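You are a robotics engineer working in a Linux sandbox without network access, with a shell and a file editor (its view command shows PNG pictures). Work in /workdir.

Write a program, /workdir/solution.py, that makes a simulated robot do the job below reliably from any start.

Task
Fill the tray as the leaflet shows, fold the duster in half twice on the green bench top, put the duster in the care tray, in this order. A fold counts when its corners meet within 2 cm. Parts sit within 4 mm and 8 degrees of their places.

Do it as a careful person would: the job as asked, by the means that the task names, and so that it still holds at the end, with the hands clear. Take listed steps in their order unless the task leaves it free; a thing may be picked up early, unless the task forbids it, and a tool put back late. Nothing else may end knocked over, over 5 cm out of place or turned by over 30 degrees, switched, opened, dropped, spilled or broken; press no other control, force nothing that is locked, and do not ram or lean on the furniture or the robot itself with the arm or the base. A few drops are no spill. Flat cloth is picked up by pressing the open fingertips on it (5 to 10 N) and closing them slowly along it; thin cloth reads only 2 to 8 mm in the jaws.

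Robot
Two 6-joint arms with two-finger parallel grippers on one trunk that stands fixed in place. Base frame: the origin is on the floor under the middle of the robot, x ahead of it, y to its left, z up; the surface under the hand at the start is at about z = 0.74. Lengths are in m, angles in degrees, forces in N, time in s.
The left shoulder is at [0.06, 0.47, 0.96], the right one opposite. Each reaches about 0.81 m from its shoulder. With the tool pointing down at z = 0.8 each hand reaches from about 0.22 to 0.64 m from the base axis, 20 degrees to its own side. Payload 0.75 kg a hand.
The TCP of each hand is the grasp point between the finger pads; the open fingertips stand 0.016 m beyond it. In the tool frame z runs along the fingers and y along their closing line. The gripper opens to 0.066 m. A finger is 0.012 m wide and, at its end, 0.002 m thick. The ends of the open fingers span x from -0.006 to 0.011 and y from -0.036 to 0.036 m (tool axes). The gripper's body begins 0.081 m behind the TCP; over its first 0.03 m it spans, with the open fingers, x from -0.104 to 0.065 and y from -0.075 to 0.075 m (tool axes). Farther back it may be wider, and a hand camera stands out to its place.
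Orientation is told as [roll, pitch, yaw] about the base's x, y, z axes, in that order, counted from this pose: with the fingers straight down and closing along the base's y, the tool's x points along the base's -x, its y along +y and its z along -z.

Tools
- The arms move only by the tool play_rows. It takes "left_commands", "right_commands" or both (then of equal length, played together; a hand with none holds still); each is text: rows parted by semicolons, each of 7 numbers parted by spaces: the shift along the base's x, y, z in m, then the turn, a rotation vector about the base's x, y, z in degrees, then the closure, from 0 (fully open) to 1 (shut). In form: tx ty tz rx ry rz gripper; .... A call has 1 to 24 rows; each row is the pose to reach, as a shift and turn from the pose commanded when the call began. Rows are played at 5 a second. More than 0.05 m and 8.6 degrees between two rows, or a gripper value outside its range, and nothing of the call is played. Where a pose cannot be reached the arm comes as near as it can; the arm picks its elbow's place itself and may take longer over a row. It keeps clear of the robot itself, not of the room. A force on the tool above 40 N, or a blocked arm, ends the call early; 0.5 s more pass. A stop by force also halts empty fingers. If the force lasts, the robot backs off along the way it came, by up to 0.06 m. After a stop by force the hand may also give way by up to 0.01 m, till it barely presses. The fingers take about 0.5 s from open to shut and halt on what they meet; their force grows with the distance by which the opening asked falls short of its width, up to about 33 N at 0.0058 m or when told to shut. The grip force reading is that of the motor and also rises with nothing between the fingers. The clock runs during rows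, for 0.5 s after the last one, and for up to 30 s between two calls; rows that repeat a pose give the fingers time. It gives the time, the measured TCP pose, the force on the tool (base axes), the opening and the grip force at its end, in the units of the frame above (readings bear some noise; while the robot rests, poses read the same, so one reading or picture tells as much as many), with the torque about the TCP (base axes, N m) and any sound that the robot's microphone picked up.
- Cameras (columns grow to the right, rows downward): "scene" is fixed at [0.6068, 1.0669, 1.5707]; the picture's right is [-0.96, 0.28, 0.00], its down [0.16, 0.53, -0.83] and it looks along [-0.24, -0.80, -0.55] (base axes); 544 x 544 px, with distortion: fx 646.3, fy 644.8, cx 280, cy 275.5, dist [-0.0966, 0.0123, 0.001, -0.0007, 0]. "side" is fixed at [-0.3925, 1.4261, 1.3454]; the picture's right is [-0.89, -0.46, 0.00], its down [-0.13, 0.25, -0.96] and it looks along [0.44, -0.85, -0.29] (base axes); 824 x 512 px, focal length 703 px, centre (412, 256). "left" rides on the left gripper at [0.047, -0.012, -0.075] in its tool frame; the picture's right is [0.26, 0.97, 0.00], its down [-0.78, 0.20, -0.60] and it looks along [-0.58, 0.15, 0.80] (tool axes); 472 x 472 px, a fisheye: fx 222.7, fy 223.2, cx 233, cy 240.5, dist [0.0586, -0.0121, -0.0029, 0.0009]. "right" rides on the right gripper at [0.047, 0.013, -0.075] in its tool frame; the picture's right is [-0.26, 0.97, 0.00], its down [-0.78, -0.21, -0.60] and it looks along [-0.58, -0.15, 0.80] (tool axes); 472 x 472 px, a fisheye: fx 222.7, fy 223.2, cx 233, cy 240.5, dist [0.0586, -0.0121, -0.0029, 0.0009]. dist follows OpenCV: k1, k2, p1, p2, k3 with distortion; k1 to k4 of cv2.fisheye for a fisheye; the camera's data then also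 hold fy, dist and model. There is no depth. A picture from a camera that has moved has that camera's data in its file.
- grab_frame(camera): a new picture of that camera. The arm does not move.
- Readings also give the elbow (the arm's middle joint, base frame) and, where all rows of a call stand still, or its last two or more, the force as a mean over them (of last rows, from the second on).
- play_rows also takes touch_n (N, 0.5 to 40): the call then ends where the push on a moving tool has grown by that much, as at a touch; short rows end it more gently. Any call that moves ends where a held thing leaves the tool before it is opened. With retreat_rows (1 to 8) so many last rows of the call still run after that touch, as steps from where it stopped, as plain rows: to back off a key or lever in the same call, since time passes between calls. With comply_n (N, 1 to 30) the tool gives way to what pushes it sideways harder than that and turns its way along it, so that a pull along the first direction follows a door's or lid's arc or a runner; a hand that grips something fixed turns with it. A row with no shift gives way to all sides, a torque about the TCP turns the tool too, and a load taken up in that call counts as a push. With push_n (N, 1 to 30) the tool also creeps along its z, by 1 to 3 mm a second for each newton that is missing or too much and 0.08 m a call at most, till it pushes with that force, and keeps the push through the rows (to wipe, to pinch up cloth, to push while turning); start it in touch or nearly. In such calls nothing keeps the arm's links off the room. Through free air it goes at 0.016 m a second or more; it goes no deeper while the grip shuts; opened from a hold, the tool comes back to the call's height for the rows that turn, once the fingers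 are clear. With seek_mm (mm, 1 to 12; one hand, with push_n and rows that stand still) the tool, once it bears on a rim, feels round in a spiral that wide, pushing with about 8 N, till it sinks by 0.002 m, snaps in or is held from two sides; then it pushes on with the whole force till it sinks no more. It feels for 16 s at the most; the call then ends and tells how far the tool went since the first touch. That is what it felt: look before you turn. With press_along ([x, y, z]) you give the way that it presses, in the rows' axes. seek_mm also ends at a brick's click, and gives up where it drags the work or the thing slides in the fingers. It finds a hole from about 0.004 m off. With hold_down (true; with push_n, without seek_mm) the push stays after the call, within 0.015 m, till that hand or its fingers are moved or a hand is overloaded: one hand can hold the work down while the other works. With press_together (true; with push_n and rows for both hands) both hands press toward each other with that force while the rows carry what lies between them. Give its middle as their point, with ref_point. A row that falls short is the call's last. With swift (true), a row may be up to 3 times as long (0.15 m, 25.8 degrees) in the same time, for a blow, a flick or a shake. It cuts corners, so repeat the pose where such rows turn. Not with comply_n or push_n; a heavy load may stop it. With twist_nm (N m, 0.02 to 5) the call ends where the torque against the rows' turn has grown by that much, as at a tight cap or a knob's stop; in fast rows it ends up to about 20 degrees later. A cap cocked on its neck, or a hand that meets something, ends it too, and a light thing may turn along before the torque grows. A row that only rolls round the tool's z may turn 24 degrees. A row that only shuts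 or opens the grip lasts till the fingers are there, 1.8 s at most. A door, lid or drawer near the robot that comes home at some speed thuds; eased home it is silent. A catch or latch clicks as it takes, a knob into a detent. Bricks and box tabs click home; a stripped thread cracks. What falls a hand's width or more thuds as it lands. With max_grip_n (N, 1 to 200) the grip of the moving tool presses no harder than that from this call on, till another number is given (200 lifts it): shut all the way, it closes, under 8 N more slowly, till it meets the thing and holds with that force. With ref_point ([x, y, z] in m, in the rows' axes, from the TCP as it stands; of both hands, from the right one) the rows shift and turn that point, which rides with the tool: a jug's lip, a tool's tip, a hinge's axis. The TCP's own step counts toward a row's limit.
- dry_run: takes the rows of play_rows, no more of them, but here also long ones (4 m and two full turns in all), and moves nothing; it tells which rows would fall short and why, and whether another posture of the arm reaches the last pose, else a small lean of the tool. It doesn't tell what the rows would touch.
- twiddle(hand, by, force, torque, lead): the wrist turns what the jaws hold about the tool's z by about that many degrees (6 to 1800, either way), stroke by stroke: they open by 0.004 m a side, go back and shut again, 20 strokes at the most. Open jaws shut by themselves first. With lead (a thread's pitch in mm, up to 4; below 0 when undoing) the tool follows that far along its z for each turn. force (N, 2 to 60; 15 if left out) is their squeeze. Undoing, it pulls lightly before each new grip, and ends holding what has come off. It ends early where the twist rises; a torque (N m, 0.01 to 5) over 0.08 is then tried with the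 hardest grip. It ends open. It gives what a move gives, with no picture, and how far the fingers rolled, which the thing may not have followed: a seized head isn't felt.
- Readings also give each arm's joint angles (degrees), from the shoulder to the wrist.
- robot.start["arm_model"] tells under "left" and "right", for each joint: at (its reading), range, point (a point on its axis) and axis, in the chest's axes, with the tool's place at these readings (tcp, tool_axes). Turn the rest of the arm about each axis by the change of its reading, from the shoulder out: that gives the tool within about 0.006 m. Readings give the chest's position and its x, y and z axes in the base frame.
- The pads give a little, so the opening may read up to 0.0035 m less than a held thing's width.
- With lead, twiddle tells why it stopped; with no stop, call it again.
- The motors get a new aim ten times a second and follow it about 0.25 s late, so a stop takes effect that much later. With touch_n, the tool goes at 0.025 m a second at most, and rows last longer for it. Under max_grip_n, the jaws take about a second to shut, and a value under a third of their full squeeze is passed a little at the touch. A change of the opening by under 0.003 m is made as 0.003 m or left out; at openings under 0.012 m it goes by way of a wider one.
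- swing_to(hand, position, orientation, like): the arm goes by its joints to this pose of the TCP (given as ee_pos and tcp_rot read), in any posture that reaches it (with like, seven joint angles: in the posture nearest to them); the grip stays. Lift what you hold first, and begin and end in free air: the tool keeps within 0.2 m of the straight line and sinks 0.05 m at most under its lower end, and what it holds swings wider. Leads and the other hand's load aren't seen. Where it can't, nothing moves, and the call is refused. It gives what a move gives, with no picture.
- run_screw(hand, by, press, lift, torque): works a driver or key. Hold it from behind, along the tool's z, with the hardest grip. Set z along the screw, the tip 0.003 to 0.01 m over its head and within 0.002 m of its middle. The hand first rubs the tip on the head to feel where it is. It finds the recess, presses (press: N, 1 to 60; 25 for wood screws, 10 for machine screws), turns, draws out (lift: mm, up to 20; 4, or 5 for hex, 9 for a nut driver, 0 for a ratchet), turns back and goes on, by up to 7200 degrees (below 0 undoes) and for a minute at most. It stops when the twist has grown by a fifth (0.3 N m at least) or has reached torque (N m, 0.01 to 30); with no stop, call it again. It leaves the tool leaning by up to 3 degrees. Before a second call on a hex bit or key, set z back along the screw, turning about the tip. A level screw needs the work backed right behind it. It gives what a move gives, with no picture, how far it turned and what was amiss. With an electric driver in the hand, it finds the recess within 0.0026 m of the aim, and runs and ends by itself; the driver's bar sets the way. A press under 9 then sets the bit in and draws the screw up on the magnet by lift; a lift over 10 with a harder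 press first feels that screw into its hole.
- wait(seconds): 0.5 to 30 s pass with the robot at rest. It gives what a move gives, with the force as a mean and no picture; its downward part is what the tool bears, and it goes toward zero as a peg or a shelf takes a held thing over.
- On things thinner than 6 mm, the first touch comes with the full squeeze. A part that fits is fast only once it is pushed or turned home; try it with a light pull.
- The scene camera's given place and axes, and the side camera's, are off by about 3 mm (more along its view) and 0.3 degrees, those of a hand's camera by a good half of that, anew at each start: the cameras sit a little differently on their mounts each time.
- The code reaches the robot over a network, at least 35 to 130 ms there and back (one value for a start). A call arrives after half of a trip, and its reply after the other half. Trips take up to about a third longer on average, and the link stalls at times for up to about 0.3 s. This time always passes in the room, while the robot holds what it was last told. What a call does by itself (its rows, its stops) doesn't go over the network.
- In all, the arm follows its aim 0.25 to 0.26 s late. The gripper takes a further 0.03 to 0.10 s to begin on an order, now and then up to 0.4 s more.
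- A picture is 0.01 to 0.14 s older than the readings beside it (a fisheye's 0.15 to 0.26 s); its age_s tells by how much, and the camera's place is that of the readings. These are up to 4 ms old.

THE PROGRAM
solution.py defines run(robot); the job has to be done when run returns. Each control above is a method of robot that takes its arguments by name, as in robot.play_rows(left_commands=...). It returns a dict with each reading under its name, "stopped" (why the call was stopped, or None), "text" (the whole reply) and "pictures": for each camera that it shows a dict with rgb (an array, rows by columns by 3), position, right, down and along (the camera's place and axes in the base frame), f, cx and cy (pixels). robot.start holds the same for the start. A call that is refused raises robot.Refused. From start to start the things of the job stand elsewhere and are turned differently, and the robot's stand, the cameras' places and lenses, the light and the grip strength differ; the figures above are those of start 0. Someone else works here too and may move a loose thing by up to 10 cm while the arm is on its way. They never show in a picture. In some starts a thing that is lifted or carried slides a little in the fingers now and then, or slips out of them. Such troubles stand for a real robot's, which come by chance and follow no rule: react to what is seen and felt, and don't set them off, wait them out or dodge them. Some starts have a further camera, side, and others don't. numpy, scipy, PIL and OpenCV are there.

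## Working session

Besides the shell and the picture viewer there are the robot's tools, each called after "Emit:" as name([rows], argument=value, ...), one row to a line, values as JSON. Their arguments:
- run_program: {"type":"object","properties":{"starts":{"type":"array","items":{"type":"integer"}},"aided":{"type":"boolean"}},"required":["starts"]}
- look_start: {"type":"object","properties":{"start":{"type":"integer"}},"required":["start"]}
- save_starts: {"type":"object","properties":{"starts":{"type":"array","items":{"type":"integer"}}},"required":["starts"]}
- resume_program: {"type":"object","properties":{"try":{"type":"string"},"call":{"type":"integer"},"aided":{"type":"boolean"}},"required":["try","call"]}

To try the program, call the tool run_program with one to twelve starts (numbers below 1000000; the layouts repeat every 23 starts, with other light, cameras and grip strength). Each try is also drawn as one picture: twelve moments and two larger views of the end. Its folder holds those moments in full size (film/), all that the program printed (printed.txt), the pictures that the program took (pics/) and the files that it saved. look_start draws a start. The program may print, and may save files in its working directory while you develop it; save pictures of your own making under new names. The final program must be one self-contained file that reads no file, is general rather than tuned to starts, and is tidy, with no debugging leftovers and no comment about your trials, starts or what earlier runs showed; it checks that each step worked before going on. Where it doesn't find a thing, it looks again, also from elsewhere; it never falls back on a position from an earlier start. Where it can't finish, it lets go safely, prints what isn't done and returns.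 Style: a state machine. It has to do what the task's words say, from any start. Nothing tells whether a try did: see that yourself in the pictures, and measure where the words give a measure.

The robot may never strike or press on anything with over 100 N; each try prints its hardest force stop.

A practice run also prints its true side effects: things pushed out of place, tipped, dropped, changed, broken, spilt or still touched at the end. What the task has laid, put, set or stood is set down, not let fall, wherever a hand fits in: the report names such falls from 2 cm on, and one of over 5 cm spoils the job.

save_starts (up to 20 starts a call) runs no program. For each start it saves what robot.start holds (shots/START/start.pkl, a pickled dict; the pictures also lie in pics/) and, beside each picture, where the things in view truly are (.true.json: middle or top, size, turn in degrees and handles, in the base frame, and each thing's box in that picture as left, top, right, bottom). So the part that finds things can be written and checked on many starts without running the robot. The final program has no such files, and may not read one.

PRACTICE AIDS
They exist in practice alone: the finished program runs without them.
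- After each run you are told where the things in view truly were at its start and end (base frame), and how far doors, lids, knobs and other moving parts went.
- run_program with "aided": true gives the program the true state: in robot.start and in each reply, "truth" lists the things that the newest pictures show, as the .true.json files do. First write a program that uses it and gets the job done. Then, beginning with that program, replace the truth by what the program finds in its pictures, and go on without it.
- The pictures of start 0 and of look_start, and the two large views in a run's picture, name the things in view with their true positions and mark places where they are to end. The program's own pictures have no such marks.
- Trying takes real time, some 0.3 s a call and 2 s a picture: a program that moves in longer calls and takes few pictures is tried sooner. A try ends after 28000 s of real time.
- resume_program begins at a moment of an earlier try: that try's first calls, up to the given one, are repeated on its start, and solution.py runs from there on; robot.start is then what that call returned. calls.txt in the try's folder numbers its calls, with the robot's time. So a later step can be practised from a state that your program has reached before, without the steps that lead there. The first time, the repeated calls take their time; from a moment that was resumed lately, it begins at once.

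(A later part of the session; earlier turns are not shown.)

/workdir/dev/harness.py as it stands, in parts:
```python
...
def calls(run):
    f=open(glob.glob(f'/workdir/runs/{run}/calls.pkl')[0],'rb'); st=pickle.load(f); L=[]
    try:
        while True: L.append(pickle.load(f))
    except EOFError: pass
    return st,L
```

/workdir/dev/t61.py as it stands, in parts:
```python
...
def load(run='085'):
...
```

```bash
cd /workdir; cut -c1-230 runs/085_start36/printed.txt | head -70; cat src/s3b_outline.py
```

```text
# ---------------------------------------------------------------- the duster as it lies

SIDE = 0.288                      # the duster's side


class Tip:
    """A point of the outline that may be one of the duster's corners."""

    def __init__(self, ring, index):
        around = np.roll(ring, -index, axis=0)
        self.index, self.pos = index, at(around[0])
        self.angles = [wrap(heading(around[-n] - around[0]) - heading(around[n] - around[0]) - 180) + 180 for n in (6, 12, 25)]
        self.inward = heading(unit(around[15] - around[0]) + unit(around[-15] - around[0]))
        self.bent = sum(from_line(side, side[0], side[-1]).max() for side in (around[3:30], around[-30:-3]))
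        near, middle, _ = self.angles
        self.odds = np.exp(-(max(near - 105, 0) / 25) ** 2 - (max(middle - 97, 0) / 20) ** 2) / (1 + (self.bent / 0.012) ** 2)


class Outline:
    """The duster's outline, put together from pictures. Its ring runs anticlockwise."""

    STEP, FIRST = 0.002, np.array([0.14, -0.7])
    GRID = np.stack(np.meshgrid(np.arange(0.14, 0.82, STEP), np.arange(-0.7, 0.66, STEP), [BENCH_Z + 0.002]), axis=-1)[:, :, 0]

    def __init__(self, pictures, floor=0.0):
        sums, weights = np.zeros(self.GRID.shape), np.full(self.GRID.shape[:2], 1e-9)
        for picture in pictures:
            pixels = picture.pixels(self.GRID + UP * floor)
            weight = sample(picture.open, pixels) * (0.3 / np.linalg.norm(self.GRID - picture.pos, axis=2)) ** 6
            likes = np.dstack([picture.like(COLOUR[name]) for name in ("cloth", "bench", "wood")])
            sums, weights = sums + weight[..., None] * sample(likes, pixels), weights + weight
        cloth, bench, wood = np.moveaxis(sums, 2, 0) / weights
        votes = cloth - np.maximum(np.maximum(bench, wood), 0.25)
        self.known = weights > 0.01
        mask = np.uint8((votes > 0) & self.known)
        contours, _ = cv2.findContours(cv2.morphologyEx(mask, cv2.MORPH_CLOSE, np.ones((3, 3))), cv2.RETR_EXTERNAL, cv2.CHAIN_APPROX_NONE)
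        contour = max(contours, key=cv2.contourArea, default=np.zeros((1, 1, 2), np.int32))
        self.area = cv2.contourArea(contour) * self.STEP ** 2
        self.found = self.area > 0.006
        if self.found:
            self.mask = cv2.drawContours(0 * mask, [contour], 0, 1, -1)
            self.middle = at(self.GRID[self.mask > 0].mean(axis=0))
            self.unseen = self.GRID[(cv2.dilate(self.mask, np.ones((5, 5))) > 0) & ~self.known]
            self.ring = self.trace(contour[:, 0] if cv2.contourArea(contour, True) > 0 else contour[::-1, 0], votes)
            self.corners, self.stray = self.quad()
            self.points = np.array([at(self.ring[(self.ring @ (c - self.middle)[:2]).argmax()]) for c in self.corners])
            self.sides = np.linalg.norm(self.points - np.roll(self.points, -1, axis=0), axis=1)
            self.diagonals = np.linalg.norm(self.points[:2] - self.points[2:], axis=1)

    def trace(self, cells, votes):
        """Evenly spaced points along the line where the votes change sign."""
        votes = cv2.GaussianBlur(votes.astype(np.float32), (0, 0), 0.7)
        field, points = np.dstack([votes, *np.gradient(votes)[::-1]]), cells.astype(float)
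        for _ in range(2):
            vote, slope = np.split(sample(field, points), [1], axis=1)
            points -= np.clip(vote * slope / ((slope ** 2).sum(axis=1, keepdims=True) + 0.01), -0.6, 0.6)
        points = sum(np.roll(points, n, axis=0) for n in (-1, 0, 0, 1)) / 4 * self.STEP + self.FIRST
        run = np.cumsum(np.linalg.norm(points - np.roll(points, 1, axis=0), axis=1))
        return np.stack([np.interp(np.arange(0, run[-1], self.STEP), run, c, period=run[-1]) for c in points.T], axis=1)

    def tips(self):
        ahead, behind = (np.roll(self.ring, n, axis=0) - self.ring for n in (-8, 8))
        sharp = (unit(ahead) * unit(behind)).sum(axis=1) - 2 * (ahead[:, 0] * behind[:, 1] < ahead[:, 1] * behind[:, 0])
        peak = sharp >= np.max([np.roll(sharp, n) for n in range(-10, 11)], axis=0)
        return [Tip(self.ring, i) for i in np.flatnonzero(peak & (sharp > -0.87))]

    def bow(self, one, other):
        """How far the outline strays from a straight line between two tips."""
        ring, steps = np.roll(self.ring, -one.index, axis=0), (other.index - one.index) % len(self.ring)
        return min(from_line(part, ring[0], ring[steps]).max() for part in (ring[:steps + 1], ring[steps:]))

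    def quad(self):
        """Four corners that span the outline, anticlockwise, and how far the outline strays from their sides."""
        corners = cv2.boxPoints(cv2.minAreaRect(self.ring.astype(np.float32))).astype(float)
        corners = corners[np.argsort([heading(c - self.middle[:2]) for c in corners])]
        for _ in range(3):
            away = np.array([from_line(self.ring, a, b) for a, b in zip(corners, np.roll(corners, -1, axis=0))])
            lines = []
            for i in range(4):
                own = self.ring[away.argmin(axis=0) == i]
                if len(own) < 10:
                    return np.array([at(c) for c in corners]), 1.0
                dx, dy, x, y = cv2.fitLine(own.astype(np.float32), cv2.DIST_L1, 0, 1e-4, 1e-3)[:, 0]
                lines.append(np.cross([x, y, 1], [x + dx, y + dy, 1]))
            meets = np.cross(np.roll(lines, 1, axis=0), lines)
            corners = meets[:, :2] / (meets[:, 2:] + 1e-12)
        return np.array([at(c) for c in corners]), float(away.min(axis=0).max())

    def side(self, facing):
        """The ends of the side that faces nearest to a heading."""
        ends = zip(self.corners, np.roll(self.corners, -1, axis=0))
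        return min(ends, key=lambda side: abs(wrap(heading(side[1] - side[0]) - 90 - facing)))

    def misfit(self, length, breadth):
        """How far the four sides and the diagonals are from those of a rectangle."""
        sides = np.linalg.norm(self.corners - np.roll(self.corners, 1, axis=0), axis=1)
        skew = abs(dist(*self.corners[::2]) - dist(*self.corners[1::2])) / 2
        return max(skew, min(np.abs(np.roll(sides, n) - [length, breadth] * 2).max() for n in (0, 1)))

    def notches(self):
        """The ends of the stretches where the outline falls back behind its convex hull."""
        hull = np.sort(cv2.convexHull(self.ring.astype(np.float32), returnPoints=False)[:, 0])
        parts = [np.roll(self.ring, -a, axis=0)[:(b - a) % len(self.ring) + 1] for a, b in zip(hull, np.roll(hull, -1))]
        return [(at(part[0]), at(part[-1])) for part in parts if from_line(part, part[0], part[-1]).max() > 0.0012]

    def gape(self, facing):
        """How far apart the corners of the twice folded duster are, whose last crease faces a heading.

        A corner out of place leaves a notch beside the others, blunts their tip, or makes the stack too long or too broad."""
        start, corner = self.side(facing + 90)
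        frame = pose(corner, turn(UP * heading(start - corner)))
        x, y = (local := (self.ring - frame[:2, 3]) @ frame[:2, :2]).T
        near, far = local[(x < 0.05) & (y > -0.06)], x[(x > 0.1) & (np.abs(y + 0.035) < 0.015)]
        if not len(near) or not len(far):
            return np.inf
        inner, outer = (near[(near @ along(way)[:2]).argmax()] for way in (110, 160))
        notches = [dist(a, b) + 0.007 for a, b in self.notches() if max(dist(a, corner), dist(b, corner)) < 0.045]
        return max([1.25 * dist(inner, outer), np.median(far) - outer[0] - SIDE / 2 + 0.003, -y[x < outer[0] + 0.06].min() - SIDE / 2 + 0.003] + notches)

    def measure(self, start, end):
        """A side that should run from start to end: the frame at its true middle, with x along it and y inward."""
        half, frame = dist(start, end) / 2, pose((start + end) / 2, turn(UP * heading(end - start)))
        x, y = ((self.ring - frame[:2, 3]) @ frame[:2, :2]).T
        ends = [x[(np.abs(x - sign * half) < 0.022) & (np.abs(y - 0.027) < 0.015)] for sign in (-1, 1)]
        flanks = [y[(np.abs(x - place) < 0.018) & (np.abs(y) < 0.022)] for place in (0.028 - half, 0, half - 0.028)]
        if min(map(len, ends + flanks)) < 8:
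            return None
        first, middle, last = map(np.median, flanks)
        return frame @ pose([sum(map(np.median, ends)) / 2, middle, 0], turn(UP * heading([2 * half - 0.056, last - first])))
```

```bash
cd /workdir; for r in 085_start36 085_start41 085_start46 084_start32; do echo == $r; python - <<E
import re,numpy as np
for l in open('runs/$r/log.txt'):
    if 'TRUE' in l and '(' in l:
        c=np.array([[int(v) for v in m] for m in re.findall(r'\((-?\d+) (-?\d+) (-?\d+)\)',l)][:4])
        if len(c)==4 and ('look' in l or 'hanging' in l):
            s=[round(np.linalg.norm(c[i]-c[(i+1)%4])) for i in range(4)]
            print(l[:28].strip(), 'sides01,12,23,30',s,'z',c[:,2])
E
done | cut -c1-110 | awk 'NR<110'; grep -m3 own_corners -A14 runs/085_start36/pics/*.true.json 2>/dev/null | head -5; python - <<E
import pickle
c=pickle.load(open('/workdir/runs/085_start36/calls.pkl','rb')); print(type(c),len(c))
E
```

```text
== 085_start36
61 104   TRUE look ('(552 35 sides01,12,23,30 [93, 171, 195, 127] z [742 741 741 741]
86 148   TRUE look ('(388 19 sides01,12,23,30 [230, 69, 158, 121] z [741 764 741 741]
105 180   TRUE hanging ('(31 sides01,12,23,30 [222, 230, 195, 212] z [1058  874 1016  911]
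113 196   TRUE look ('(551 1 sides01,12,23,30 [196, 212, 235, 241] z [741 743 741 741]
133 236   TRUE hanging ('(41 sides01,12,23,30 [192, 246, 226, 185] z [1027  836  807 1029]
142 253   TRUE look ('(235 1 sides01,12,23,30 [239, 248, 260, 245] z [742 743 741 741]
158 286   TRUE hanging ('(28 sides01,12,23,30 [172, 254, 213, 249] z [ 876 1041 1051  844]
167 302   TRUE look ('(307 1 sides01,12,23,30 [219, 253, 255, 251] z [743 745 741 741]
181 332   TRUE hanging ('(42 sides01,12,23,30 [224, 262, 213, 275] z [1046  828  840 1050]
194 350   TRUE look ('(225 1 sides01,12,23,30 [252, 248, 253, 272] z [741 743 741 717]
210 378   TRUE hanging ('(29 sides01,12,23,30 [179, 248, 232, 280] z [ 885 1040 1057  834]
222 396   TRUE look ('(321 2 sides01,12,23,30 [222, 252, 285, 283] z [753 744 741 745]
240 430   TRUE hanging ('(42 sides01,12,23,30 [221, 265, 221, 278] z [1048  833  830 1048]
250 447   TRUE look ('(239 1 sides01,12,23,30 [250, 249, 263, 253] z [741 743 741 741]
266 479   TRUE look ('(367 3 sides01,12,23,30 [56, 220, 261, 96] z [741 751 741 757]
289 520   TRUE hanging ('(26 sides01,12,23,30 [116, 220, 249, 216] z [ 900  993 1055  819]
297 535   TRUE look ('(399 2 sides01,12,23,30 [212, 219, 250, 281] z [752 746 749 741]
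318 575   TRUE hanging ('(42 sides01,12,23,30 [220, 250, 220, 282] z [1050  839  839 1057]
328 592   TRUE look ('(229 1 sides01,12,23,30 [245, 243, 244, 265] z [741 742 747 741]
348 624   TRUE hanging ('(26 sides01,12,23,30 [230, 269, 240, 271] z [ 817 1046 1062  823]
359 641   TRUE look ('(284 1 sides01,12,23,30 [250, 277, 265, 275] z [748 741 741 749]
370 657   TRUE look ('(282 1 sides01,12,23,30 [250, 271, 258, 278] z [749 741 741 746]
389 694   TRUE hanging ('(43 sides01,12,23,30 [223, 277, 238, 282] z [1048  826  820 1055]
402 714   TRUE look ('(231 1 sides01,12,23,30 [260, 268, 284, 275] z [741 741 744 742]
412 728   TRUE look ('(245 1 sides01,12,23,30 [262, 274, 288, 285] z [750 741 742 744]
423 744   TRUE look ('(255 1 sides01,12,23,30 [262, 269, 290, 281] z [742 741 744 744]
442 780   TRUE hanging ('(29 sides01,12,23,30 [245, 279, 241, 280] z [ 834 1078 1066  825]
451 796   TRUE look ('(250 1 sides01,12,23,30 [244, 263, 238, 281] z [748 742 741 745]
462 812   TRUE look ('(256 1 sides01,12,23,30 [242, 264, 238, 279] z [743 744 741 745]
479 841   TRUE hanging ('(42 sides01,12,23,30 [213, 260, 233, 284] z [1051  839  820 1052]
489 858   TRUE look ('(242 1 sides01,12,23,30 [257, 262, 241, 277] z [741 741 741 740]
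508 895   TRUE look ('(338 - sides01,12,23,30 [176, 159, 134, 116] z [741 745 741 746]
527 930   TRUE hanging ('(23 sides01,12,23,30 [233, 232, 162, 169] z [ 925 1053  926 1053]
535 946   TRUE look ('(334 - sides01,12,23,30 [260, 251, 196, 243] z [746 742 741 742]
553 982   TRUE hanging ('(40 sides01,12,23,30 [167, 226, 209, 228] z [1032 1029  807  804]
== 085_start41
61 101   TRUE look ('(494 41 sides01,12,23,30 [105, 168, 182, 131] z [744 741 741 784]
88 148   TRUE look ('(468 -3 sides01,12,23,30 [166, 205, 219, 172] z [741 741 741 771]
111 190   TRUE hanging ('(32 sides01,12,23,30 [228, 236, 217, 227] z [1062  893 1053  908]
120 206   TRUE look ('(534 - sides01,12,23,30 [242, 241, 256, 278] z [749 742 741 747]
139 240   TRUE hanging ('(42 sides01,12,23,30 [210, 219, 201, 238] z [ 800 1002 1041 1027]
149 257   TRUE look ('(510 - sides01,12,23,30 [221, 252, 258, 283] z [745 741 744 743]
178 311   TRUE look ('(429 9 sides01,12,23,30 [111, 137, 227, 237] z [766 741 741 742]
199 352   TRUE hanging ('(43 sides01,12,23,30 [238, 207, 175, 243] z [ 778  811 1012 1018]
207 366   TRUE look ('(524 - sides01,12,23,30 [248, 185, 188, 287] z [746 741 744 744]
215 378   TRUE look ('(524 - sides01,12,23,30 [248, 184, 190, 287] z [746 741 744 744]
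230 406   TRUE hanging ('(32 sides01,12,23,30 [275, 158, 260, 236] z [1068 1043  891  841]
242 424   TRUE look ('(536 - sides01,12,23,30 [232, 225, 284, 281] z [741 741 741 747]
260 461   TRUE hanging ('(45 sides01,12,23,30 [263, 229, 288, 240] z [ 819  833 1054 1057]
273 480   TRUE look ('(525 - sides01,12,23,30 [254, 274, 294, 293] z [742 770 741 744]
284 495   TRUE look ('(532 - sides01,12,23,30 [250, 254, 285, 288] z [742 775 741 745]
299 525   TRUE hanging ('(32 sides01,12,23,30 [273, 183, 281, 240] z [1066 1049  875  830]
308 541   TRUE look ('(544 - sides01,12,23,30 [247, 226, 288, 289] z [741 741 741 745]
325 570   TRUE hanging ('(44 sides01,12,23,30 [263, 228, 288, 235] z [ 817  831 1054 1052]
338 589   TRUE look ('(522 - sides01,12,23,30 [263, 261, 291, 290] z [745 771 741 745]
359 628   TRUE look ('(371 5 sides01,12,23,30 [18, 138, 200, 58] z [741 746 752 764]
380 666   TRUE hanging ('(24 sides01,12,23,30 [264, 180, 235, 126] z [ 915  884 1064 1038]
388 681   TRUE look ('(405 - sides01,12,23,30 [232, 171, 278, 76] z [741 741 741 744]
408 721   TRUE hanging ('(42 sides01,12,23,30 [259, 159, 272, 221] z [1056 1053  913  848]
419 738   TRUE look ('(233 - sides01,12,23,30 [257, 160, 288, 278] z [741 741 749 748]
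447 796   TRUE look ('(383 - sides01,12,23,30 [151, 167, 238, 89] z [741 741 741 741]
468 832   TRUE hanging ('(32 sides01,12,23,30 [262, 241, 264, 216] z [1056  888 1082  906]
477 849   TRUE look ('(516 - sides01,12,23,30 [243, 176, 212, 204] z [741 741 748 750]
494 880   TRUE look ('(496 - sides01,12,23,30 [243, 180, 209, 197] z [741 741 747 746]
512 916   TRUE look ('(423 - sides01,12,23,30 [150, 138, 163, 121] z [749 749 746 741]
532 951   TRUE hanging ('(31 sides01,12,23,30 [252, 204, 240, 156] z [1078  917 1063  972]
== 085_start46
66 120   TRUE look ('(561 30 sides01,12,23,30 [105, 140, 172, 93] z [745 741 741 779]
87 167   TRUE look ('(353 22 sides01,12,23,30 [246, 46, 132, 209] z [741 741 741 741]
103 201   TRUE hanging ('(35 sides01,12,23,30 [227, 189, 233, 230] z [1052  940 1076  901]
112 218   TRUE look ('(579 2 sides01,12,23,30 [267, 200, 234, 273] z [741 748 741 741]
137 258   TRUE hanging ('(41 sides01,12,23,30 [236, 177, 172, 212] z [ 827 1061 1039 1036]
148 275   TRUE look ('(488 1 sides01,12,23,30 [259, 181, 222, 275] z [741 751 741 739]
176 329   TRUE look ('(297 4 sides01,12,23,30 [41, 197, 240, 99] z [741 766 741 741]
198 370   TRUE look ('(334 - sides01,12,23,30 [154, 192, 211, 92] z [767 741 741 741]
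220 415   TRUE hanging ('(29 sides01,12,23,30 [181, 228, 250, 260] z [ 885 1049 1025  786]
228 430   TRUE look ('(333 - sides01,12,23,30 [239, 260, 277, 282] z [758 741 741 744]
246 461   TRUE hanging ('(42 sides01,12,23,30 [222, 268, 233, 291] z [1051  831  816 1049]
259 480   TRUE look ('(232 - sides01,12,23,30 [272, 273, 290, 294] z [741 754 741 741]
269 494   TRUE look ('(244 - sides01,12,23,30 [275, 284, 292, 295] z [741 756 742 741]
280 510   TRUE look ('(253 - sides01,12,23,30 [273, 280, 292, 295] z [741 756 741 741]
295 542   TRUE hanging ('(31 sides01,12,23,30 [228, 282, 243, 293] z [ 847 1073 1067  825]
304 558   TRUE look ('(265 - sides01,12,23,30 [242, 262, 292, 295] z [741 749 741 741]
325 596   TRUE hanging ('(42 sides01,12,23,30 [217, 268, 234, 282] z [1053  838  813 1047]
338 615   TRUE look ('(232 - sides01,12,23,30 [268, 272, 290, 295] z [742 751 741 741]
349 631   TRUE look ('(246 - sides01,12,23,30 [266, 275, 289, 295] z [742 752 741 741]
360 647   TRUE look ('(258 - sides01,12,23,30 [263, 275, 290, 292] z [743 754 741 741]
375 679   TRUE hanging ('(31 sides01,12,23,30 [234, 277, 239, 289] z [ 846 1078 1063  825]
384 695   TRUE look ('(265 - sides01,12,23,30 [280, 268, 289, 294] z [743 753 741 741]
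393 708   TRUE look ('(266 - sides01,12,23,30 [274, 276, 294, 293] z [742 755 741 741]
410 735   TRUE hanging ('(31 sides01,12,23,30 [27, 284, 8, 295] z [790 800 786 785]
418 747   TRUE look ('(291 - sides01,12,23,30 [11, 290, 6, 293] z [751 741 745 747]
438 783   TRUE look ('(253 5 sides01,12,23,30 [10, 289, 6, 292] z [751 741 744 746]
533 985   TRUE look ('(274 6 sides01,12,23,30 [11, 262, 5, 277] z [743 741 741 743]
556 1042   TRUE hanging ('(2 sides01,12,23,30 [35, 48, 15, 26] z [788 776 801 788]
564 1055   TRUE look ('(286 sides01,12,23,30 [22, 48, 10, 20] z [746 741 744 741]
== 084_start32
272 414   TRUE look ('(455 6 sides01,12,23,30 [109, 156, 200, 150] z [741 741 741 741]
286 442   TRUE hanging ('(28 sides01,12,23,30 [181, 226, 237, 170] z [1058  935 1071  936]
294 457   TRUE look ('(498 2 sides01,12,23,30 [232, 254, 279, 221] z [758 743 748 741]
310 491   TRUE hanging ('(43 sides01,12,23,30 [208, 206, 213, 201] z [ 866 1061 1072 1056]
320 509   TRUE look ('(496 1 sides01,12,23,30 [259, 245, 263, 263] z [741 741 753 741]
341 551   TRUE look ('(301 - sides01,12,23,30 [212, 224, 219, 206] z [756 762 747 757]
364 588   TRUE hanging ('(24 sides01,12,23,30 [223, 237, 241, 208] z [ 856  819 1053 1053]
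372 604   TRUE look ('(372 1 sides01,12,23,30 [276, 229, 282, 191] z [747 741 745 754]
390 638   TRUE hanging ('(42 sides01,12,23,30 [264, 230, 277, 222] z [1054 1059  833  837]
403 656   TRUE look ('(230 1 sides01,12,23,30 [273, 280, 280, 269] z [741 741 746 766]
414 672   TRUE look ('(244 1 sides01,12,23,30 [278, 282, 282, 268] z [741 741 746 766]
<class 'dict'> 24
```

```bash
cd /workdir; cat src/s1_core.py; sed -n 200,460p src/s2_body.py
```

```text
from copy import copy
from enum import Enum, auto

import cv2
import numpy as np
from scipy.spatial.transform import Rotation

BENCH_Z = 0.74
FULL_OPEN = 0.066
TIP = 0.016                       # the fingertips stand this far beyond the TCP
UP = np.array([0.0, 0.0, 1.0])
FINGERS_DOWN = np.diag([-1.0, 1.0, -1.0])


class Setback(Exception):
    """A step did not work; the state machine decides what comes next."""


# ---------------------------------------------------------------- geometry

def unit(v):
    v = np.asarray(v, float)
    return v / (np.linalg.norm(v, axis=-1, keepdims=True) + 1e-12)


def dist(a, b):
    return float(np.linalg.norm(np.subtract(a, b)))


def heading(v):
    return float(np.degrees(np.arctan2(v[1], v[0])))


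def along(angle):
    return np.array([np.cos(np.radians(angle)), np.sin(np.radians(angle)), 0.0])


def wrap(angle, period=360):
    return (angle + period / 2) % period - period / 2


def at(xy, height=0.0):
    """The point so high above the bench."""
    return np.array([xy[0], xy[1], BENCH_Z + height])


def turn(vector):
    return Rotation.from_rotvec(vector, degrees=True).as_matrix()


def turn_vector(rot):
    return Rotation.from_matrix(rot).as_rotvec(degrees=True)


def pose(pos, rot=np.eye(3)):
    frame = np.eye(4)
    frame[:3, :3], frame[:3, 3] = rot, pos
    return frame


def apply(frame, points):
    return np.asarray(points) @ frame[:3, :3].T + frame[:3, 3]


def inverse(frame):
    return pose(-frame[:3, :3].T @ frame[:3, 3], frame[:3, :3].T)


def shifted(frame, shift):
    return pose(frame[:3, 3] + shift, frame[:3, :3])


def raised(frame, height):
    """The frame, lifted if it is lower than so much above the bench."""
    return shifted(frame, UP * max(0.0, BENCH_Z + height - frame[2, 3]))


def tilt(frame):
    return float(np.degrees(np.arccos(np.clip(frame[2, 2], -1, 1))))


def from_line(points, start, end):
    """How far these points are from a stretch of line."""
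    run = np.subtract(end, start)
    share = np.clip((points - start) @ run / (run @ run + 1e-12), 0, 1)
    return np.linalg.norm(points - start - share[..., None] * run, axis=-1)


def nudged(frame, step):
    """The frame shifted (m) and turned about its own origin (degrees)."""
    return pose(frame[:3, 3] + step[:3], turn(step[3:]) @ frame[:3, :3])


def offset(start, end):
    """The step that nudges start into end."""
    return np.r_[end[:3, 3] - start[:3, 3], turn_vector(end[:3, :3] @ start[:3, :3].T)]


def tool(pos, yaw=0.0, lean=0.0, toward=None):
    """A TCP pose with the fingers down, their tips leaning toward a heading."""
    axis = along((yaw if toward is None else toward) - 90)
    return pose(pos, turn(lean * axis) @ turn(yaw * UP) @ FINGERS_DOWN)


# ---------------------------------------------------------------- the arms

class Arm:
    """Kinematics of one arm, with a model of how the true hand lies off its readings.

    The model's terms: six joint offsets, four sags under gravity, an offset of the tool and one of the shoulder."""

    JOINTS = [0, 1, 3, 4, 5, 6]
    LONGEST = 0.582               # from shoulder to wrist, with some bend left in the elbow
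    SPREAD = np.array([1.3, 1.0, 1.0, 4.0, 2.0, 2.5] + [1.2] * 4
                      + [0.003] * 3 + [0.3, 0.3, 0.5] + [0.002] * 3 + [0.3] * 3)

    def __init__(self, side, start):
        model = start["arm_model"][side]
        chest = pose(start["chest position"], np.array(start["chest axes"]).T)
        self.side = side
        self.axis = unit(np.array(model["axis"])[self.JOINTS] @ chest[:3, :3].T)
        self.point = apply(chest, np.array(model["point"])[self.JOINTS])
        self.zero = np.array(model["at"])[self.JOINTS]
        self.range = np.array(model["range"])[self.JOINTS]
        self.home = chest @ pose(model["tcp"], Rotation.from_matrix(np.array(model["tool_axes"]).T).as_matrix())
        self.shoulder = self.point[1]
        self.errors = np.zeros(len(self.SPREAD))
        self.camera_shift = np.zeros(3)
        self.bench_tone = None    # the bench's colour in this hand's camera
        self.aim_width = start[side + "_gripper_width"]
        self.read(start)

    def read(self, reply):
        side = self.side
        rot = Rotation.from_euler("xyz", reply[side + "_tcp_rot"], degrees=True).as_matrix()
        self.reading = pose(reply[side + "_ee_pos"], rot @ FINGERS_DOWN)
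        self.joints = np.array(reply[side + "_joint angles"])[self.JOINTS]
        self.width = reply[side + "_gripper_width"]
        self.force = np.array(reply[side + "_ft_force"])
        self.torque = np.array(reply[side + "_torque"])

    def chain(self, joints):
        """The TCP pose, and each joint's axis and a point on it."""
        rot, shift, axes, points = np.eye(3), np.zeros(3), [], []
        for axis, point, step in zip(self.axis, self.point, turn(self.axis * (joints - self.zero)[:, None])):
            axes.append(rot @ axis)
            points.append(rot @ point + shift)
            shift = shift + rot @ (point - step @ point)
            rot = rot @ step
        return pose(shift, rot) @ self.home, np.array(axes), np.array(points)

    @staticmethod
    def jacobian(tcp, axes, points):
        return np.vstack([np.radians(np.cross(axes, tcp[:3, 3] - points)).T, axes.T])

    def correction(self, joints):
        """The transform from read to true poses in this posture, and its slope by the model's terms."""
        tcp, axes, points = self.chain(joints)
        e = self.errors
        lever = np.einsum("ij,ij->i", np.cross(tcp[:3, 3] - points[1:5], -UP), axes[1:5])
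        true, axes, points = self.chain(joints + e[:6] + np.r_[0, e[6:10] * lever, 0])
        stand = pose(self.shoulder + e[16:19], turn(e[19:])) @ pose(-self.shoulder)
        true = stand @ true @ pose(e[10:13], turn(e[13:16]))
        by_joint = self.jacobian(true, axes, points)
        by_stand = np.eye(6)
        by_stand[:3, 3:] = np.radians(np.cross(np.eye(3), true[:3, 3] - self.shoulder)).T
        slope = np.hstack([by_joint, by_joint[:, 1:5] * lever, np.kron(np.eye(2), true[:3, :3]), by_stand])
        return true @ inverse(tcp), slope

    @property
    def pose(self):
        return self.correction(self.joints)[0] @ self.reading

    @property
    def pos(self):
        return self.pose[:3, 3]

    def solve(self, target, joints):
        """Joint angles for a read pose, found from a nearby posture."""
        for _ in range(25):
            tcp, axes, points = self.chain(joints)
            weight = np.array([200.0] * 3 + [1.0] * 3)
            miss = offset(tcp, target) * weight
            if np.abs(miss).max() < 0.02:
                break
            slope = self.jacobian(tcp, axes, points) * weight[:, None]
            step = np.linalg.solve(slope.T @ slope + 1e-3 * np.eye(6), slope.T @ miss)
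            joints = joints + step * min(1, 25 / np.abs(step).max())
        return joints

    def as_read(self, target, joints):
        """The reading at which the hand truly stands at target, and the joint angles there."""
        aim = target
        for _ in range(2):
            joints = self.solve(aim, joints)
            aim = inverse(self.correction(joints)[0]) @ target
        return aim, joints

    def azimuth(self, pos):
        return heading(np.subtract(pos[:2], self.shoulder[:2]))

    def stretch(self, target):
        """How far the wrist is from the shoulder."""
        return dist(apply(target, [0, 0, -0.2]), self.shoulder)

    def reaches(self, target):
        return self.stretch(target) < self.LONGEST

    def eased(self, target):
        """The pose, leaning outward if need be: a nearly straight arm goes astray."""
        axis = unit(np.cross(target[:3, 2], target[:3, 3] - self.shoulder))
        poses = (nudged(target, np.r_[0, 0, 0, lean * axis]) for lean in np.arange(0, 40, 0.5))
        return next((frame for frame in poses if self.stretch(frame) < self.LONGEST + 0.007), target)

    def bends_to(self, target):
        """Whether the joints get to a pose near the present one, with some of their range to spare."""
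        joints = self.as_read(target, self.joints)[1]
        return bool((np.abs(joints - self.range.mean(axis=1)) < np.ptp(self.range, axis=1) / 2 - 2).all())
                rates = self.rate(part, frame, grid, margin, ground)
                candidates.append((rates.max(), shifted(frame, grid[rates.argmax()])))
        fits = []
        for rate, frame in sorted(candidates, key=lambda c: -c[0])[:8]:
            middle = apply(frame, UP * part.height / 2)
            if rate > 0.7 * part.least and all(dist(middle, apply(f.frame, UP * part.height / 2)) > 1.8 * part.radius for f in fits):
                fit = self.fit_part(part, frame, slack, ground)
                if fit.good(0.45) and fit.rate > part.least:
                    fits.append(fit)
        return sorted(fits, key=lambda f: -f.rate * f.share)

    def scan(self, shape, frames, reach, step):
        """The best rated pose of a large shape, among these frames shifted by up to reach in x and y."""
        grid = np.stack(np.meshgrid(*(np.arange(-r, r + 1e-6, step) for r in reach), [0.0]), axis=-1).reshape(-1, 3)
        rates = np.array([self.rate(shape, frame, grid, step) for frame in frames])
        which, where = np.unravel_index(rates.argmax(), rates.shape)
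        return shifted(frames[which], grid[where])

    def fit_tray(self, guess):
        """The tray, if it is at the guess or was only pushed a little."""
        fit = self.fit(TRAY, guess, [0.005, 0.005, 0.0015, 0.5, 0.5, 2], (8, 5, 3, 2))
        if not fit.good(0.75, 35):
            rough = self.scan(TRAY, [nudged(guess, np.r_[np.zeros(5), yaw]) for yaw in (-3, 0, 3)], (0.024, 0.024), 0.003)
            fit = self.fit(TRAY, rough, [0.005, 0.005, 0.003, 1, 1, 2], (8, 5, 3, 2))
        return fit if fit.good(0.7, 35) else None

    def find_tray(self):
        rows, columns = np.nonzero(((self.like(COLOUR["wood"]) > 0.5) & (self.open > 0))[::4, ::4])
        spots = self.ground(np.c_[columns, rows] * 4, 0.01)
        spots = spots[(spots[:, 0] > 0.25) & (spots[:, 0] < 0.62) & (np.abs(spots[:, 1] - self.pos[1]) < 0.4)]
        if len(spots) < 60:
            return None
        frames = [pose(at(np.median(spots, axis=0)), turn(UP * yaw)) for yaw in range(-24, 25, 6)]
        rough = self.scan(TRAY, frames, (0.14, 0.14), 0.014)
        rough = self.scan(TRAY, [nudged(rough, np.r_[np.zeros(5), yaw]) for yaw in (-4, -2, 0, 2, 4)], (0.018, 0.018), 0.006)
        fit = self.fit(TRAY, rough, [0.01, 0.01, 0.01, 4, 4, 3], (10, 8, 6, 4, 3, 2))
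        return fit if fit.good(0.6, 50) else None

    def find_bench_edge(self):
        """The x of the bench's front edge, abreast of the camera; None if it doesn't show."""
        frames = [pose(at((0.25, self.pos[1])), turn(UP * yaw)) for yaw in range(-12, 13, 2)]
        fit = self.fit(BENCH, self.scan(BENCH, frames, (0.12, 0), 0.005), [0.01, 1e-4, 1e-4, 0.01, 0.01, 3], (6, 4, 2))
        return fit.pos[0] if fit.good(0.6, 30) else None


# ---------------------------------------------------------------- calibration

class Mark:
    """A thing at rest on the bench."""

    def __init__(self, shape, frame):
        self.shape = shape
        self.frame = pose(at(frame[:3, 3]), turn(UP * heading(frame[:3, 0])))
        self.first = self.frame
        self.quality = 0.0

    @property
    def pos(self):
        return self.frame[:3, 3]


class Atlas:
    """Fits the arms' models and the things' places together, so that all pictures of resting things agree."""

    JITTER = np.array([0.0007] * 3 + [0.15] * 3)     # what the arms' models leave unexplained
    GATE = 30

    def __init__(self, arms):
        self.arms = arms
        self.terms = len(Arm.SPREAD)
        self.marks, self.views = [], []
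        self.doubt = np.diag(np.tile(Arm.SPREAD, 2) ** 2)

    def hand(self, view):
        correction, slope = view["arm"].correction(view["joints"])
        return correction @ view["reading"], slope

    def evidence(self, view, sightings):
        """For each sighting: its misses, and their slopes by all unknowns and by the hand's pose."""
        hand, by_terms = self.hand(view)
        camera = hand @ view["mount"]
        first = self.terms * self.arms.index(view["arm"])
        for mark, seen, root, rest in sightings:
            seen, root = camera @ seen, root @ np.kron(np.eye(2), camera[:3, :3].T)
            by_hand = -root.copy()
            by_hand[:, 3:] -= root[:, :3] @ np.radians(np.cross(np.eye(3), seen[:3, 3] - hand[:3, 3])).T
            slope = np.zeros((6, len(self.doubt)))
            slope[:, first:first + self.terms] = by_hand @ by_terms
            place = 2 * self.terms + 3 * self.marks.index(mark)
            slope[:, place:place + 3] = root[:, [0, 1, 5]]
            yield root @ offset(seen, mark.frame) - rest, slope, by_hand * self.JITTER

    def solve(self, rounds):
        for _ in range(rounds):
            loose = [[0.1, 0.1, 0.01 if isinstance(mark.shape, Round) else 10] for mark in self.marks]
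            spread = np.concatenate([Arm.SPREAD] * 2 + loose)
            state = np.concatenate([arm.errors for arm in self.arms] + [offset(m.first, m.frame)[[0, 1, 5]] for m in self.marks])
            normal, pull = np.diag(1 / spread ** 2), -state / spread ** 2
            for view in self.views:
                if view["sightings"]:
                    miss, slope, jitter = (np.concatenate(c) for c in zip(*self.evidence(view, view["sightings"])))
                    weight = np.linalg.inv(np.diag(np.repeat(view["distrust"], 6)) + jitter @ jitter.T)
                    normal, pull = normal + slope.T @ weight @ slope, pull - slope.T @ weight @ miss
                    view["last"] = miss, slope, weight
            self.doubt = np.linalg.inv(normal)
            step = self.doubt @ pull
            for view in self.views:
                if view["sightings"]:
                    miss, slope, weight = view["last"]
                    left = (weight @ (miss + slope @ step)).reshape(-1, 6) * np.array(view["distrust"])[:, None]
                    view["distrust"] = list(1 + (left ** 2).sum(axis=1) / 6)
            for i, arm in enumerate(self.arms):
                arm.errors = arm.errors + step[i * self.terms:(i + 1) * self.terms]
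            for mark, (x, y, yaw) in zip(self.marks, step[2 * self.terms:].reshape(-1, 3)):
                mark.frame = nudged(mark.frame, np.array([x, y, 0, 0, 0, yaw]))

    def surprise(self, view, sighting):
        miss, slope, jitter = next(self.evidence(view, [sighting]))
        return miss @ np.linalg.solve(np.eye(6) + jitter @ jitter.T + slope @ self.doubt @ slope.T, miss)

    def add(self, picture, fits, known):
        """Takes in a picture's fits and gives the mark of each: one of the known ones, or a new one.

        The picture and the fits are moved to where the models now put them."""
        view = dict(arm=picture.arm, joints=picture.joints, reading=picture.reading, mount=picture.mount, sightings=[], distrust=[])
        self.views.append(view)
        to_camera, axes = inverse(picture.frame), np.kron(np.eye(2), picture.frame[:3, :3])
        marks = {}
        for batch in ([f for f in fits if f.shape is not STICK], [f for f in fits if f.shape is STICK]):
            for fit in batch:
                seen = (to_camera @ fit.frame, fit.root @ axes, fit.rest)
                rated = [(self.surprise(view, (m, *seen)), m) for m in known if m.shape is fit.shape and m not in marks.values()]
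                surprise, mark = min(rated, key=lambda r: r[0], default=(np.inf, None))
                if surprise > self.GATE:
                    mark = Mark(fit.shape, self.hand(view)[0] @ picture.mount @ seen[0])
                    self.marks.append(mark)
                    self.doubt = np.pad(self.doubt, (0, 3))
                mark.quality, marks[fit] = max(mark.quality, fit.rate * fit.share), mark
                view["sightings"].append((mark, *seen))
                view["distrust"].append(1.0)
            if batch:
                self.solve(3 if len(self.views) < 12 else 1)
        picture.place(self.hand(view)[0])
        for fit in fits:
            fit.frame = picture.frame @ to_camera @ fit.frame
        return [marks[fit] for fit in fits]


# ---------------------------------------------------------------- motion

class Body:
    """Moves both arms. All poses are true ones, as far as the arms' models know them."""

    def __init__(self, robot):
        self.robot, self.clock = robot, 0.0
        self.left, self.right = Arm("left", robot.start), Arm("right", robot.start)
        self.arms = (self.left, self.right)

    def call(self, control, **arguments):
        try:
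            reply = getattr(self.robot, control)(**arguments)
        except self.robot.Refused as refusal:
            raise Setback(f"{control} was refused: {refusal}")
        if "left_ee_pos" in reply:
            self.clock = reply["clock"]
            for arm in self.arms:
                arm.read(reply)
        return reply

    def picture(self, arm):
        return Picture(self.call("grab_frame", camera=arm.side)["pictures"][arm.side], arm)

    def play(self, paths, step=0.048, swing=8.3, rest=0, **options):
        """Takes each arm through its (read pose, opening) pairs, all in step; tells why they ended early, if they did."""
        legs = {arm: [(arm.reading, arm.aim_width)] + [(arm.eased(frame), width) for frame, width in path] for arm, path in paths.items()}
        rows = {arm: [] for arm in paths}
        for i in range(len(next(iter(paths.values())))):
            steps = {arm: offset(legs[arm][i][0], legs[arm][i + 1][0]) for arm in paths}
            count = int(max(max(dist(s[:3], 0) / step, dist(s[3:], 0) / swing) for s in steps.values())) + 1
            for arm in paths:
                (frame, width), last_width = legs[arm][i], legs[arm][i + 1][1]
                rows[arm] += [(nudged(frame, share * steps[arm]), width + share * (last_width - width)) for share in np.arange(1, count + 1) / count]
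        return self.send({arm: steps + steps[-1:] * rest for arm, steps in rows.items()}, options)

    def send(self, rows, options):
        origin = {arm: arm.reading for arm in rows}
        for first in range(0, len(next(iter(rows.values()))), 24):
            commands = {}
            for arm, steps in rows.items():
                steps = steps[first:first + 24]
                numbers = [np.r_[offset(origin[arm], frame), np.clip(1 - width / FULL_OPEN, 0, 1)] for frame, width in steps]
                commands[arm.side + "_commands"] = ";".join(" ".join(f"{x:.5f}" for x in row) for row in numbers)
                origin[arm], arm.aim_width = steps[-1]
            reply = self.call("play_rows", **commands, **options)
            short = [f"{key}: {why}" for key, why in reply.items() if "out of reach" in key]
            if reply["stopped"] or short:
                return reply["stopped"] or short[0]
        return None

    def move(self, paths, step=0.04, swing=8.0, **options):
        """Takes each arm through its waypoints. A waypoint is a pose, or a pose and an opening."""
        legs = {arm: [] for arm in paths}
        for arm, waypoints in paths.items():
            joints, width = arm.joints, arm.aim_width
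            for waypoint in waypoints:
                target, width = waypoint if isinstance(waypoint, tuple) else (waypoint, width)
                frame, joints = arm.as_read(target, joints)
                legs[arm].append((frame, width))
        return self.play(legs, step, swing, **options)

    def go(self, paths, **options):
        """A move that has to come to its end."""
        stop = self.move(paths, **options)
        if stop:
            raise Setback(stop)

    def shift(self, steps, **options):
        """Plays steps as they are, counted from the present command."""
        return self.play({arm: [(nudged(arm.reading, np.r_[step, 0, 0, 0][:6]), arm.aim_width) for step in rows]
                          for arm, rows in steps.items()}, **options)

    def grip(self, widths, rest=1, **options):
        return self.play({arm: [(arm.reading, width)] * (1 + rest) for arm, width in widths.items()}, **options)

    def travel(self, arm, target, width=FULL_OPEN, level=0.145):
        """Takes an empty hand up, across and down."""
        self.go({arm: [raised(arm.pose, level), (raised(target, level), width), target]}, rest=1)

    def park(self, arm):
        """Takes a hand out of the other one's way."""
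        side = np.sign(arm.shoulder[1])
        place = tool(at((0.33, 0.47 * side), 0.24))
        if dist(arm.pos, place[:3, 3]) > 0.05:
            self.travel(arm, place)

    def other(self, arm):
        return self.left if arm is self.right else self.right

    def can_reach(self, arm, target):
        step = offset(arm.reading, arm.as_read(target, arm.joints)[0])
        row = " ".join(f"{x:.5f}" for x in np.r_[step, 1 - arm.aim_width / FULL_OPEN])
        return "every row is in reach" in self.call("dry_run", **{arm.side + "_commands": row})

    def come_down(self, arm, target, within=0.0008, tries=6):
        """Comes to the target from above, and again till it is hit.

        Friction leaves the same rest each time if every joint comes from the same side."""
        out = along(arm.azimuth(arm.pos))
        aside = np.r_[0.006 * out + 0.006 * np.cross(UP, out), -2.5 * out + 3 * UP]
        for attempt in range(tries):
            miss = offset(arm.pose, target)
            if attempt and dist(miss[:2], 0) < within + 0.0001 * attempt and abs(miss[2]) < 0.0025:
                break
            miss = offset(arm.reading, arm.as_read(target, arm.joints)[0]) * (0.8 if attempt > 1 else 1)
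            course = [(0.6, 0.024), (1, 0.036), (1, 0.036), (0.6, 0.03), (0.25, 0.024), (0, 0.018), (0, 0.012), (0, 0.008), (0, 0.004), (0, 0)]
            first = max(1, int(np.ceil(max(dist(miss[:3], 0) / 0.02, dist(miss[3:], 0) / 4))))
            rows = [np.r_[0, 0, rise, 0, 0, 0] + aside * share + miss for share, rise in course]
            stop = self.shift({arm: [rows[0] * (i + 1) / first for i in range(first)] + rows[1:]})
            if stop:
                raise Setback(stop)
```

```bash
cd /workdir; cut -c1-260 runs/086_start36/log.txt | tail -20; cd dev; H=0.19 python t43.py 085s41:272 085s41:337 085s46:279 085s46:359 085s36:422 085s36:488 2>&1 | tail -3
```

```text
3 255   TRUE look ('(235 134 742) (469 84 743) (475 -164 741) (220 -111 741)', 0.83, 0.761)
3 255    look area 0.88 stray 24 fit 25 sides [265. 291. 237. 251.] diag [348. 388.] front 230 quad [ 228. -122.  494. -173.  518.  122.  256.  143.] GAPS 
4 255   C first 1 off [-21.   3.   1.] sides [245, 239, 248, 260]
7 261 closeup
9 264 closeup
12 270 tips [446.0206  50.0381 752.3368] aim [442.1287  53.9329 740.    ]
13 273 tips [503.8872  97.603  751.9566] end [494.375  100.5196 740.    ] [-5.7 -3.8  9.3] [2.2 2.  7. ]
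```

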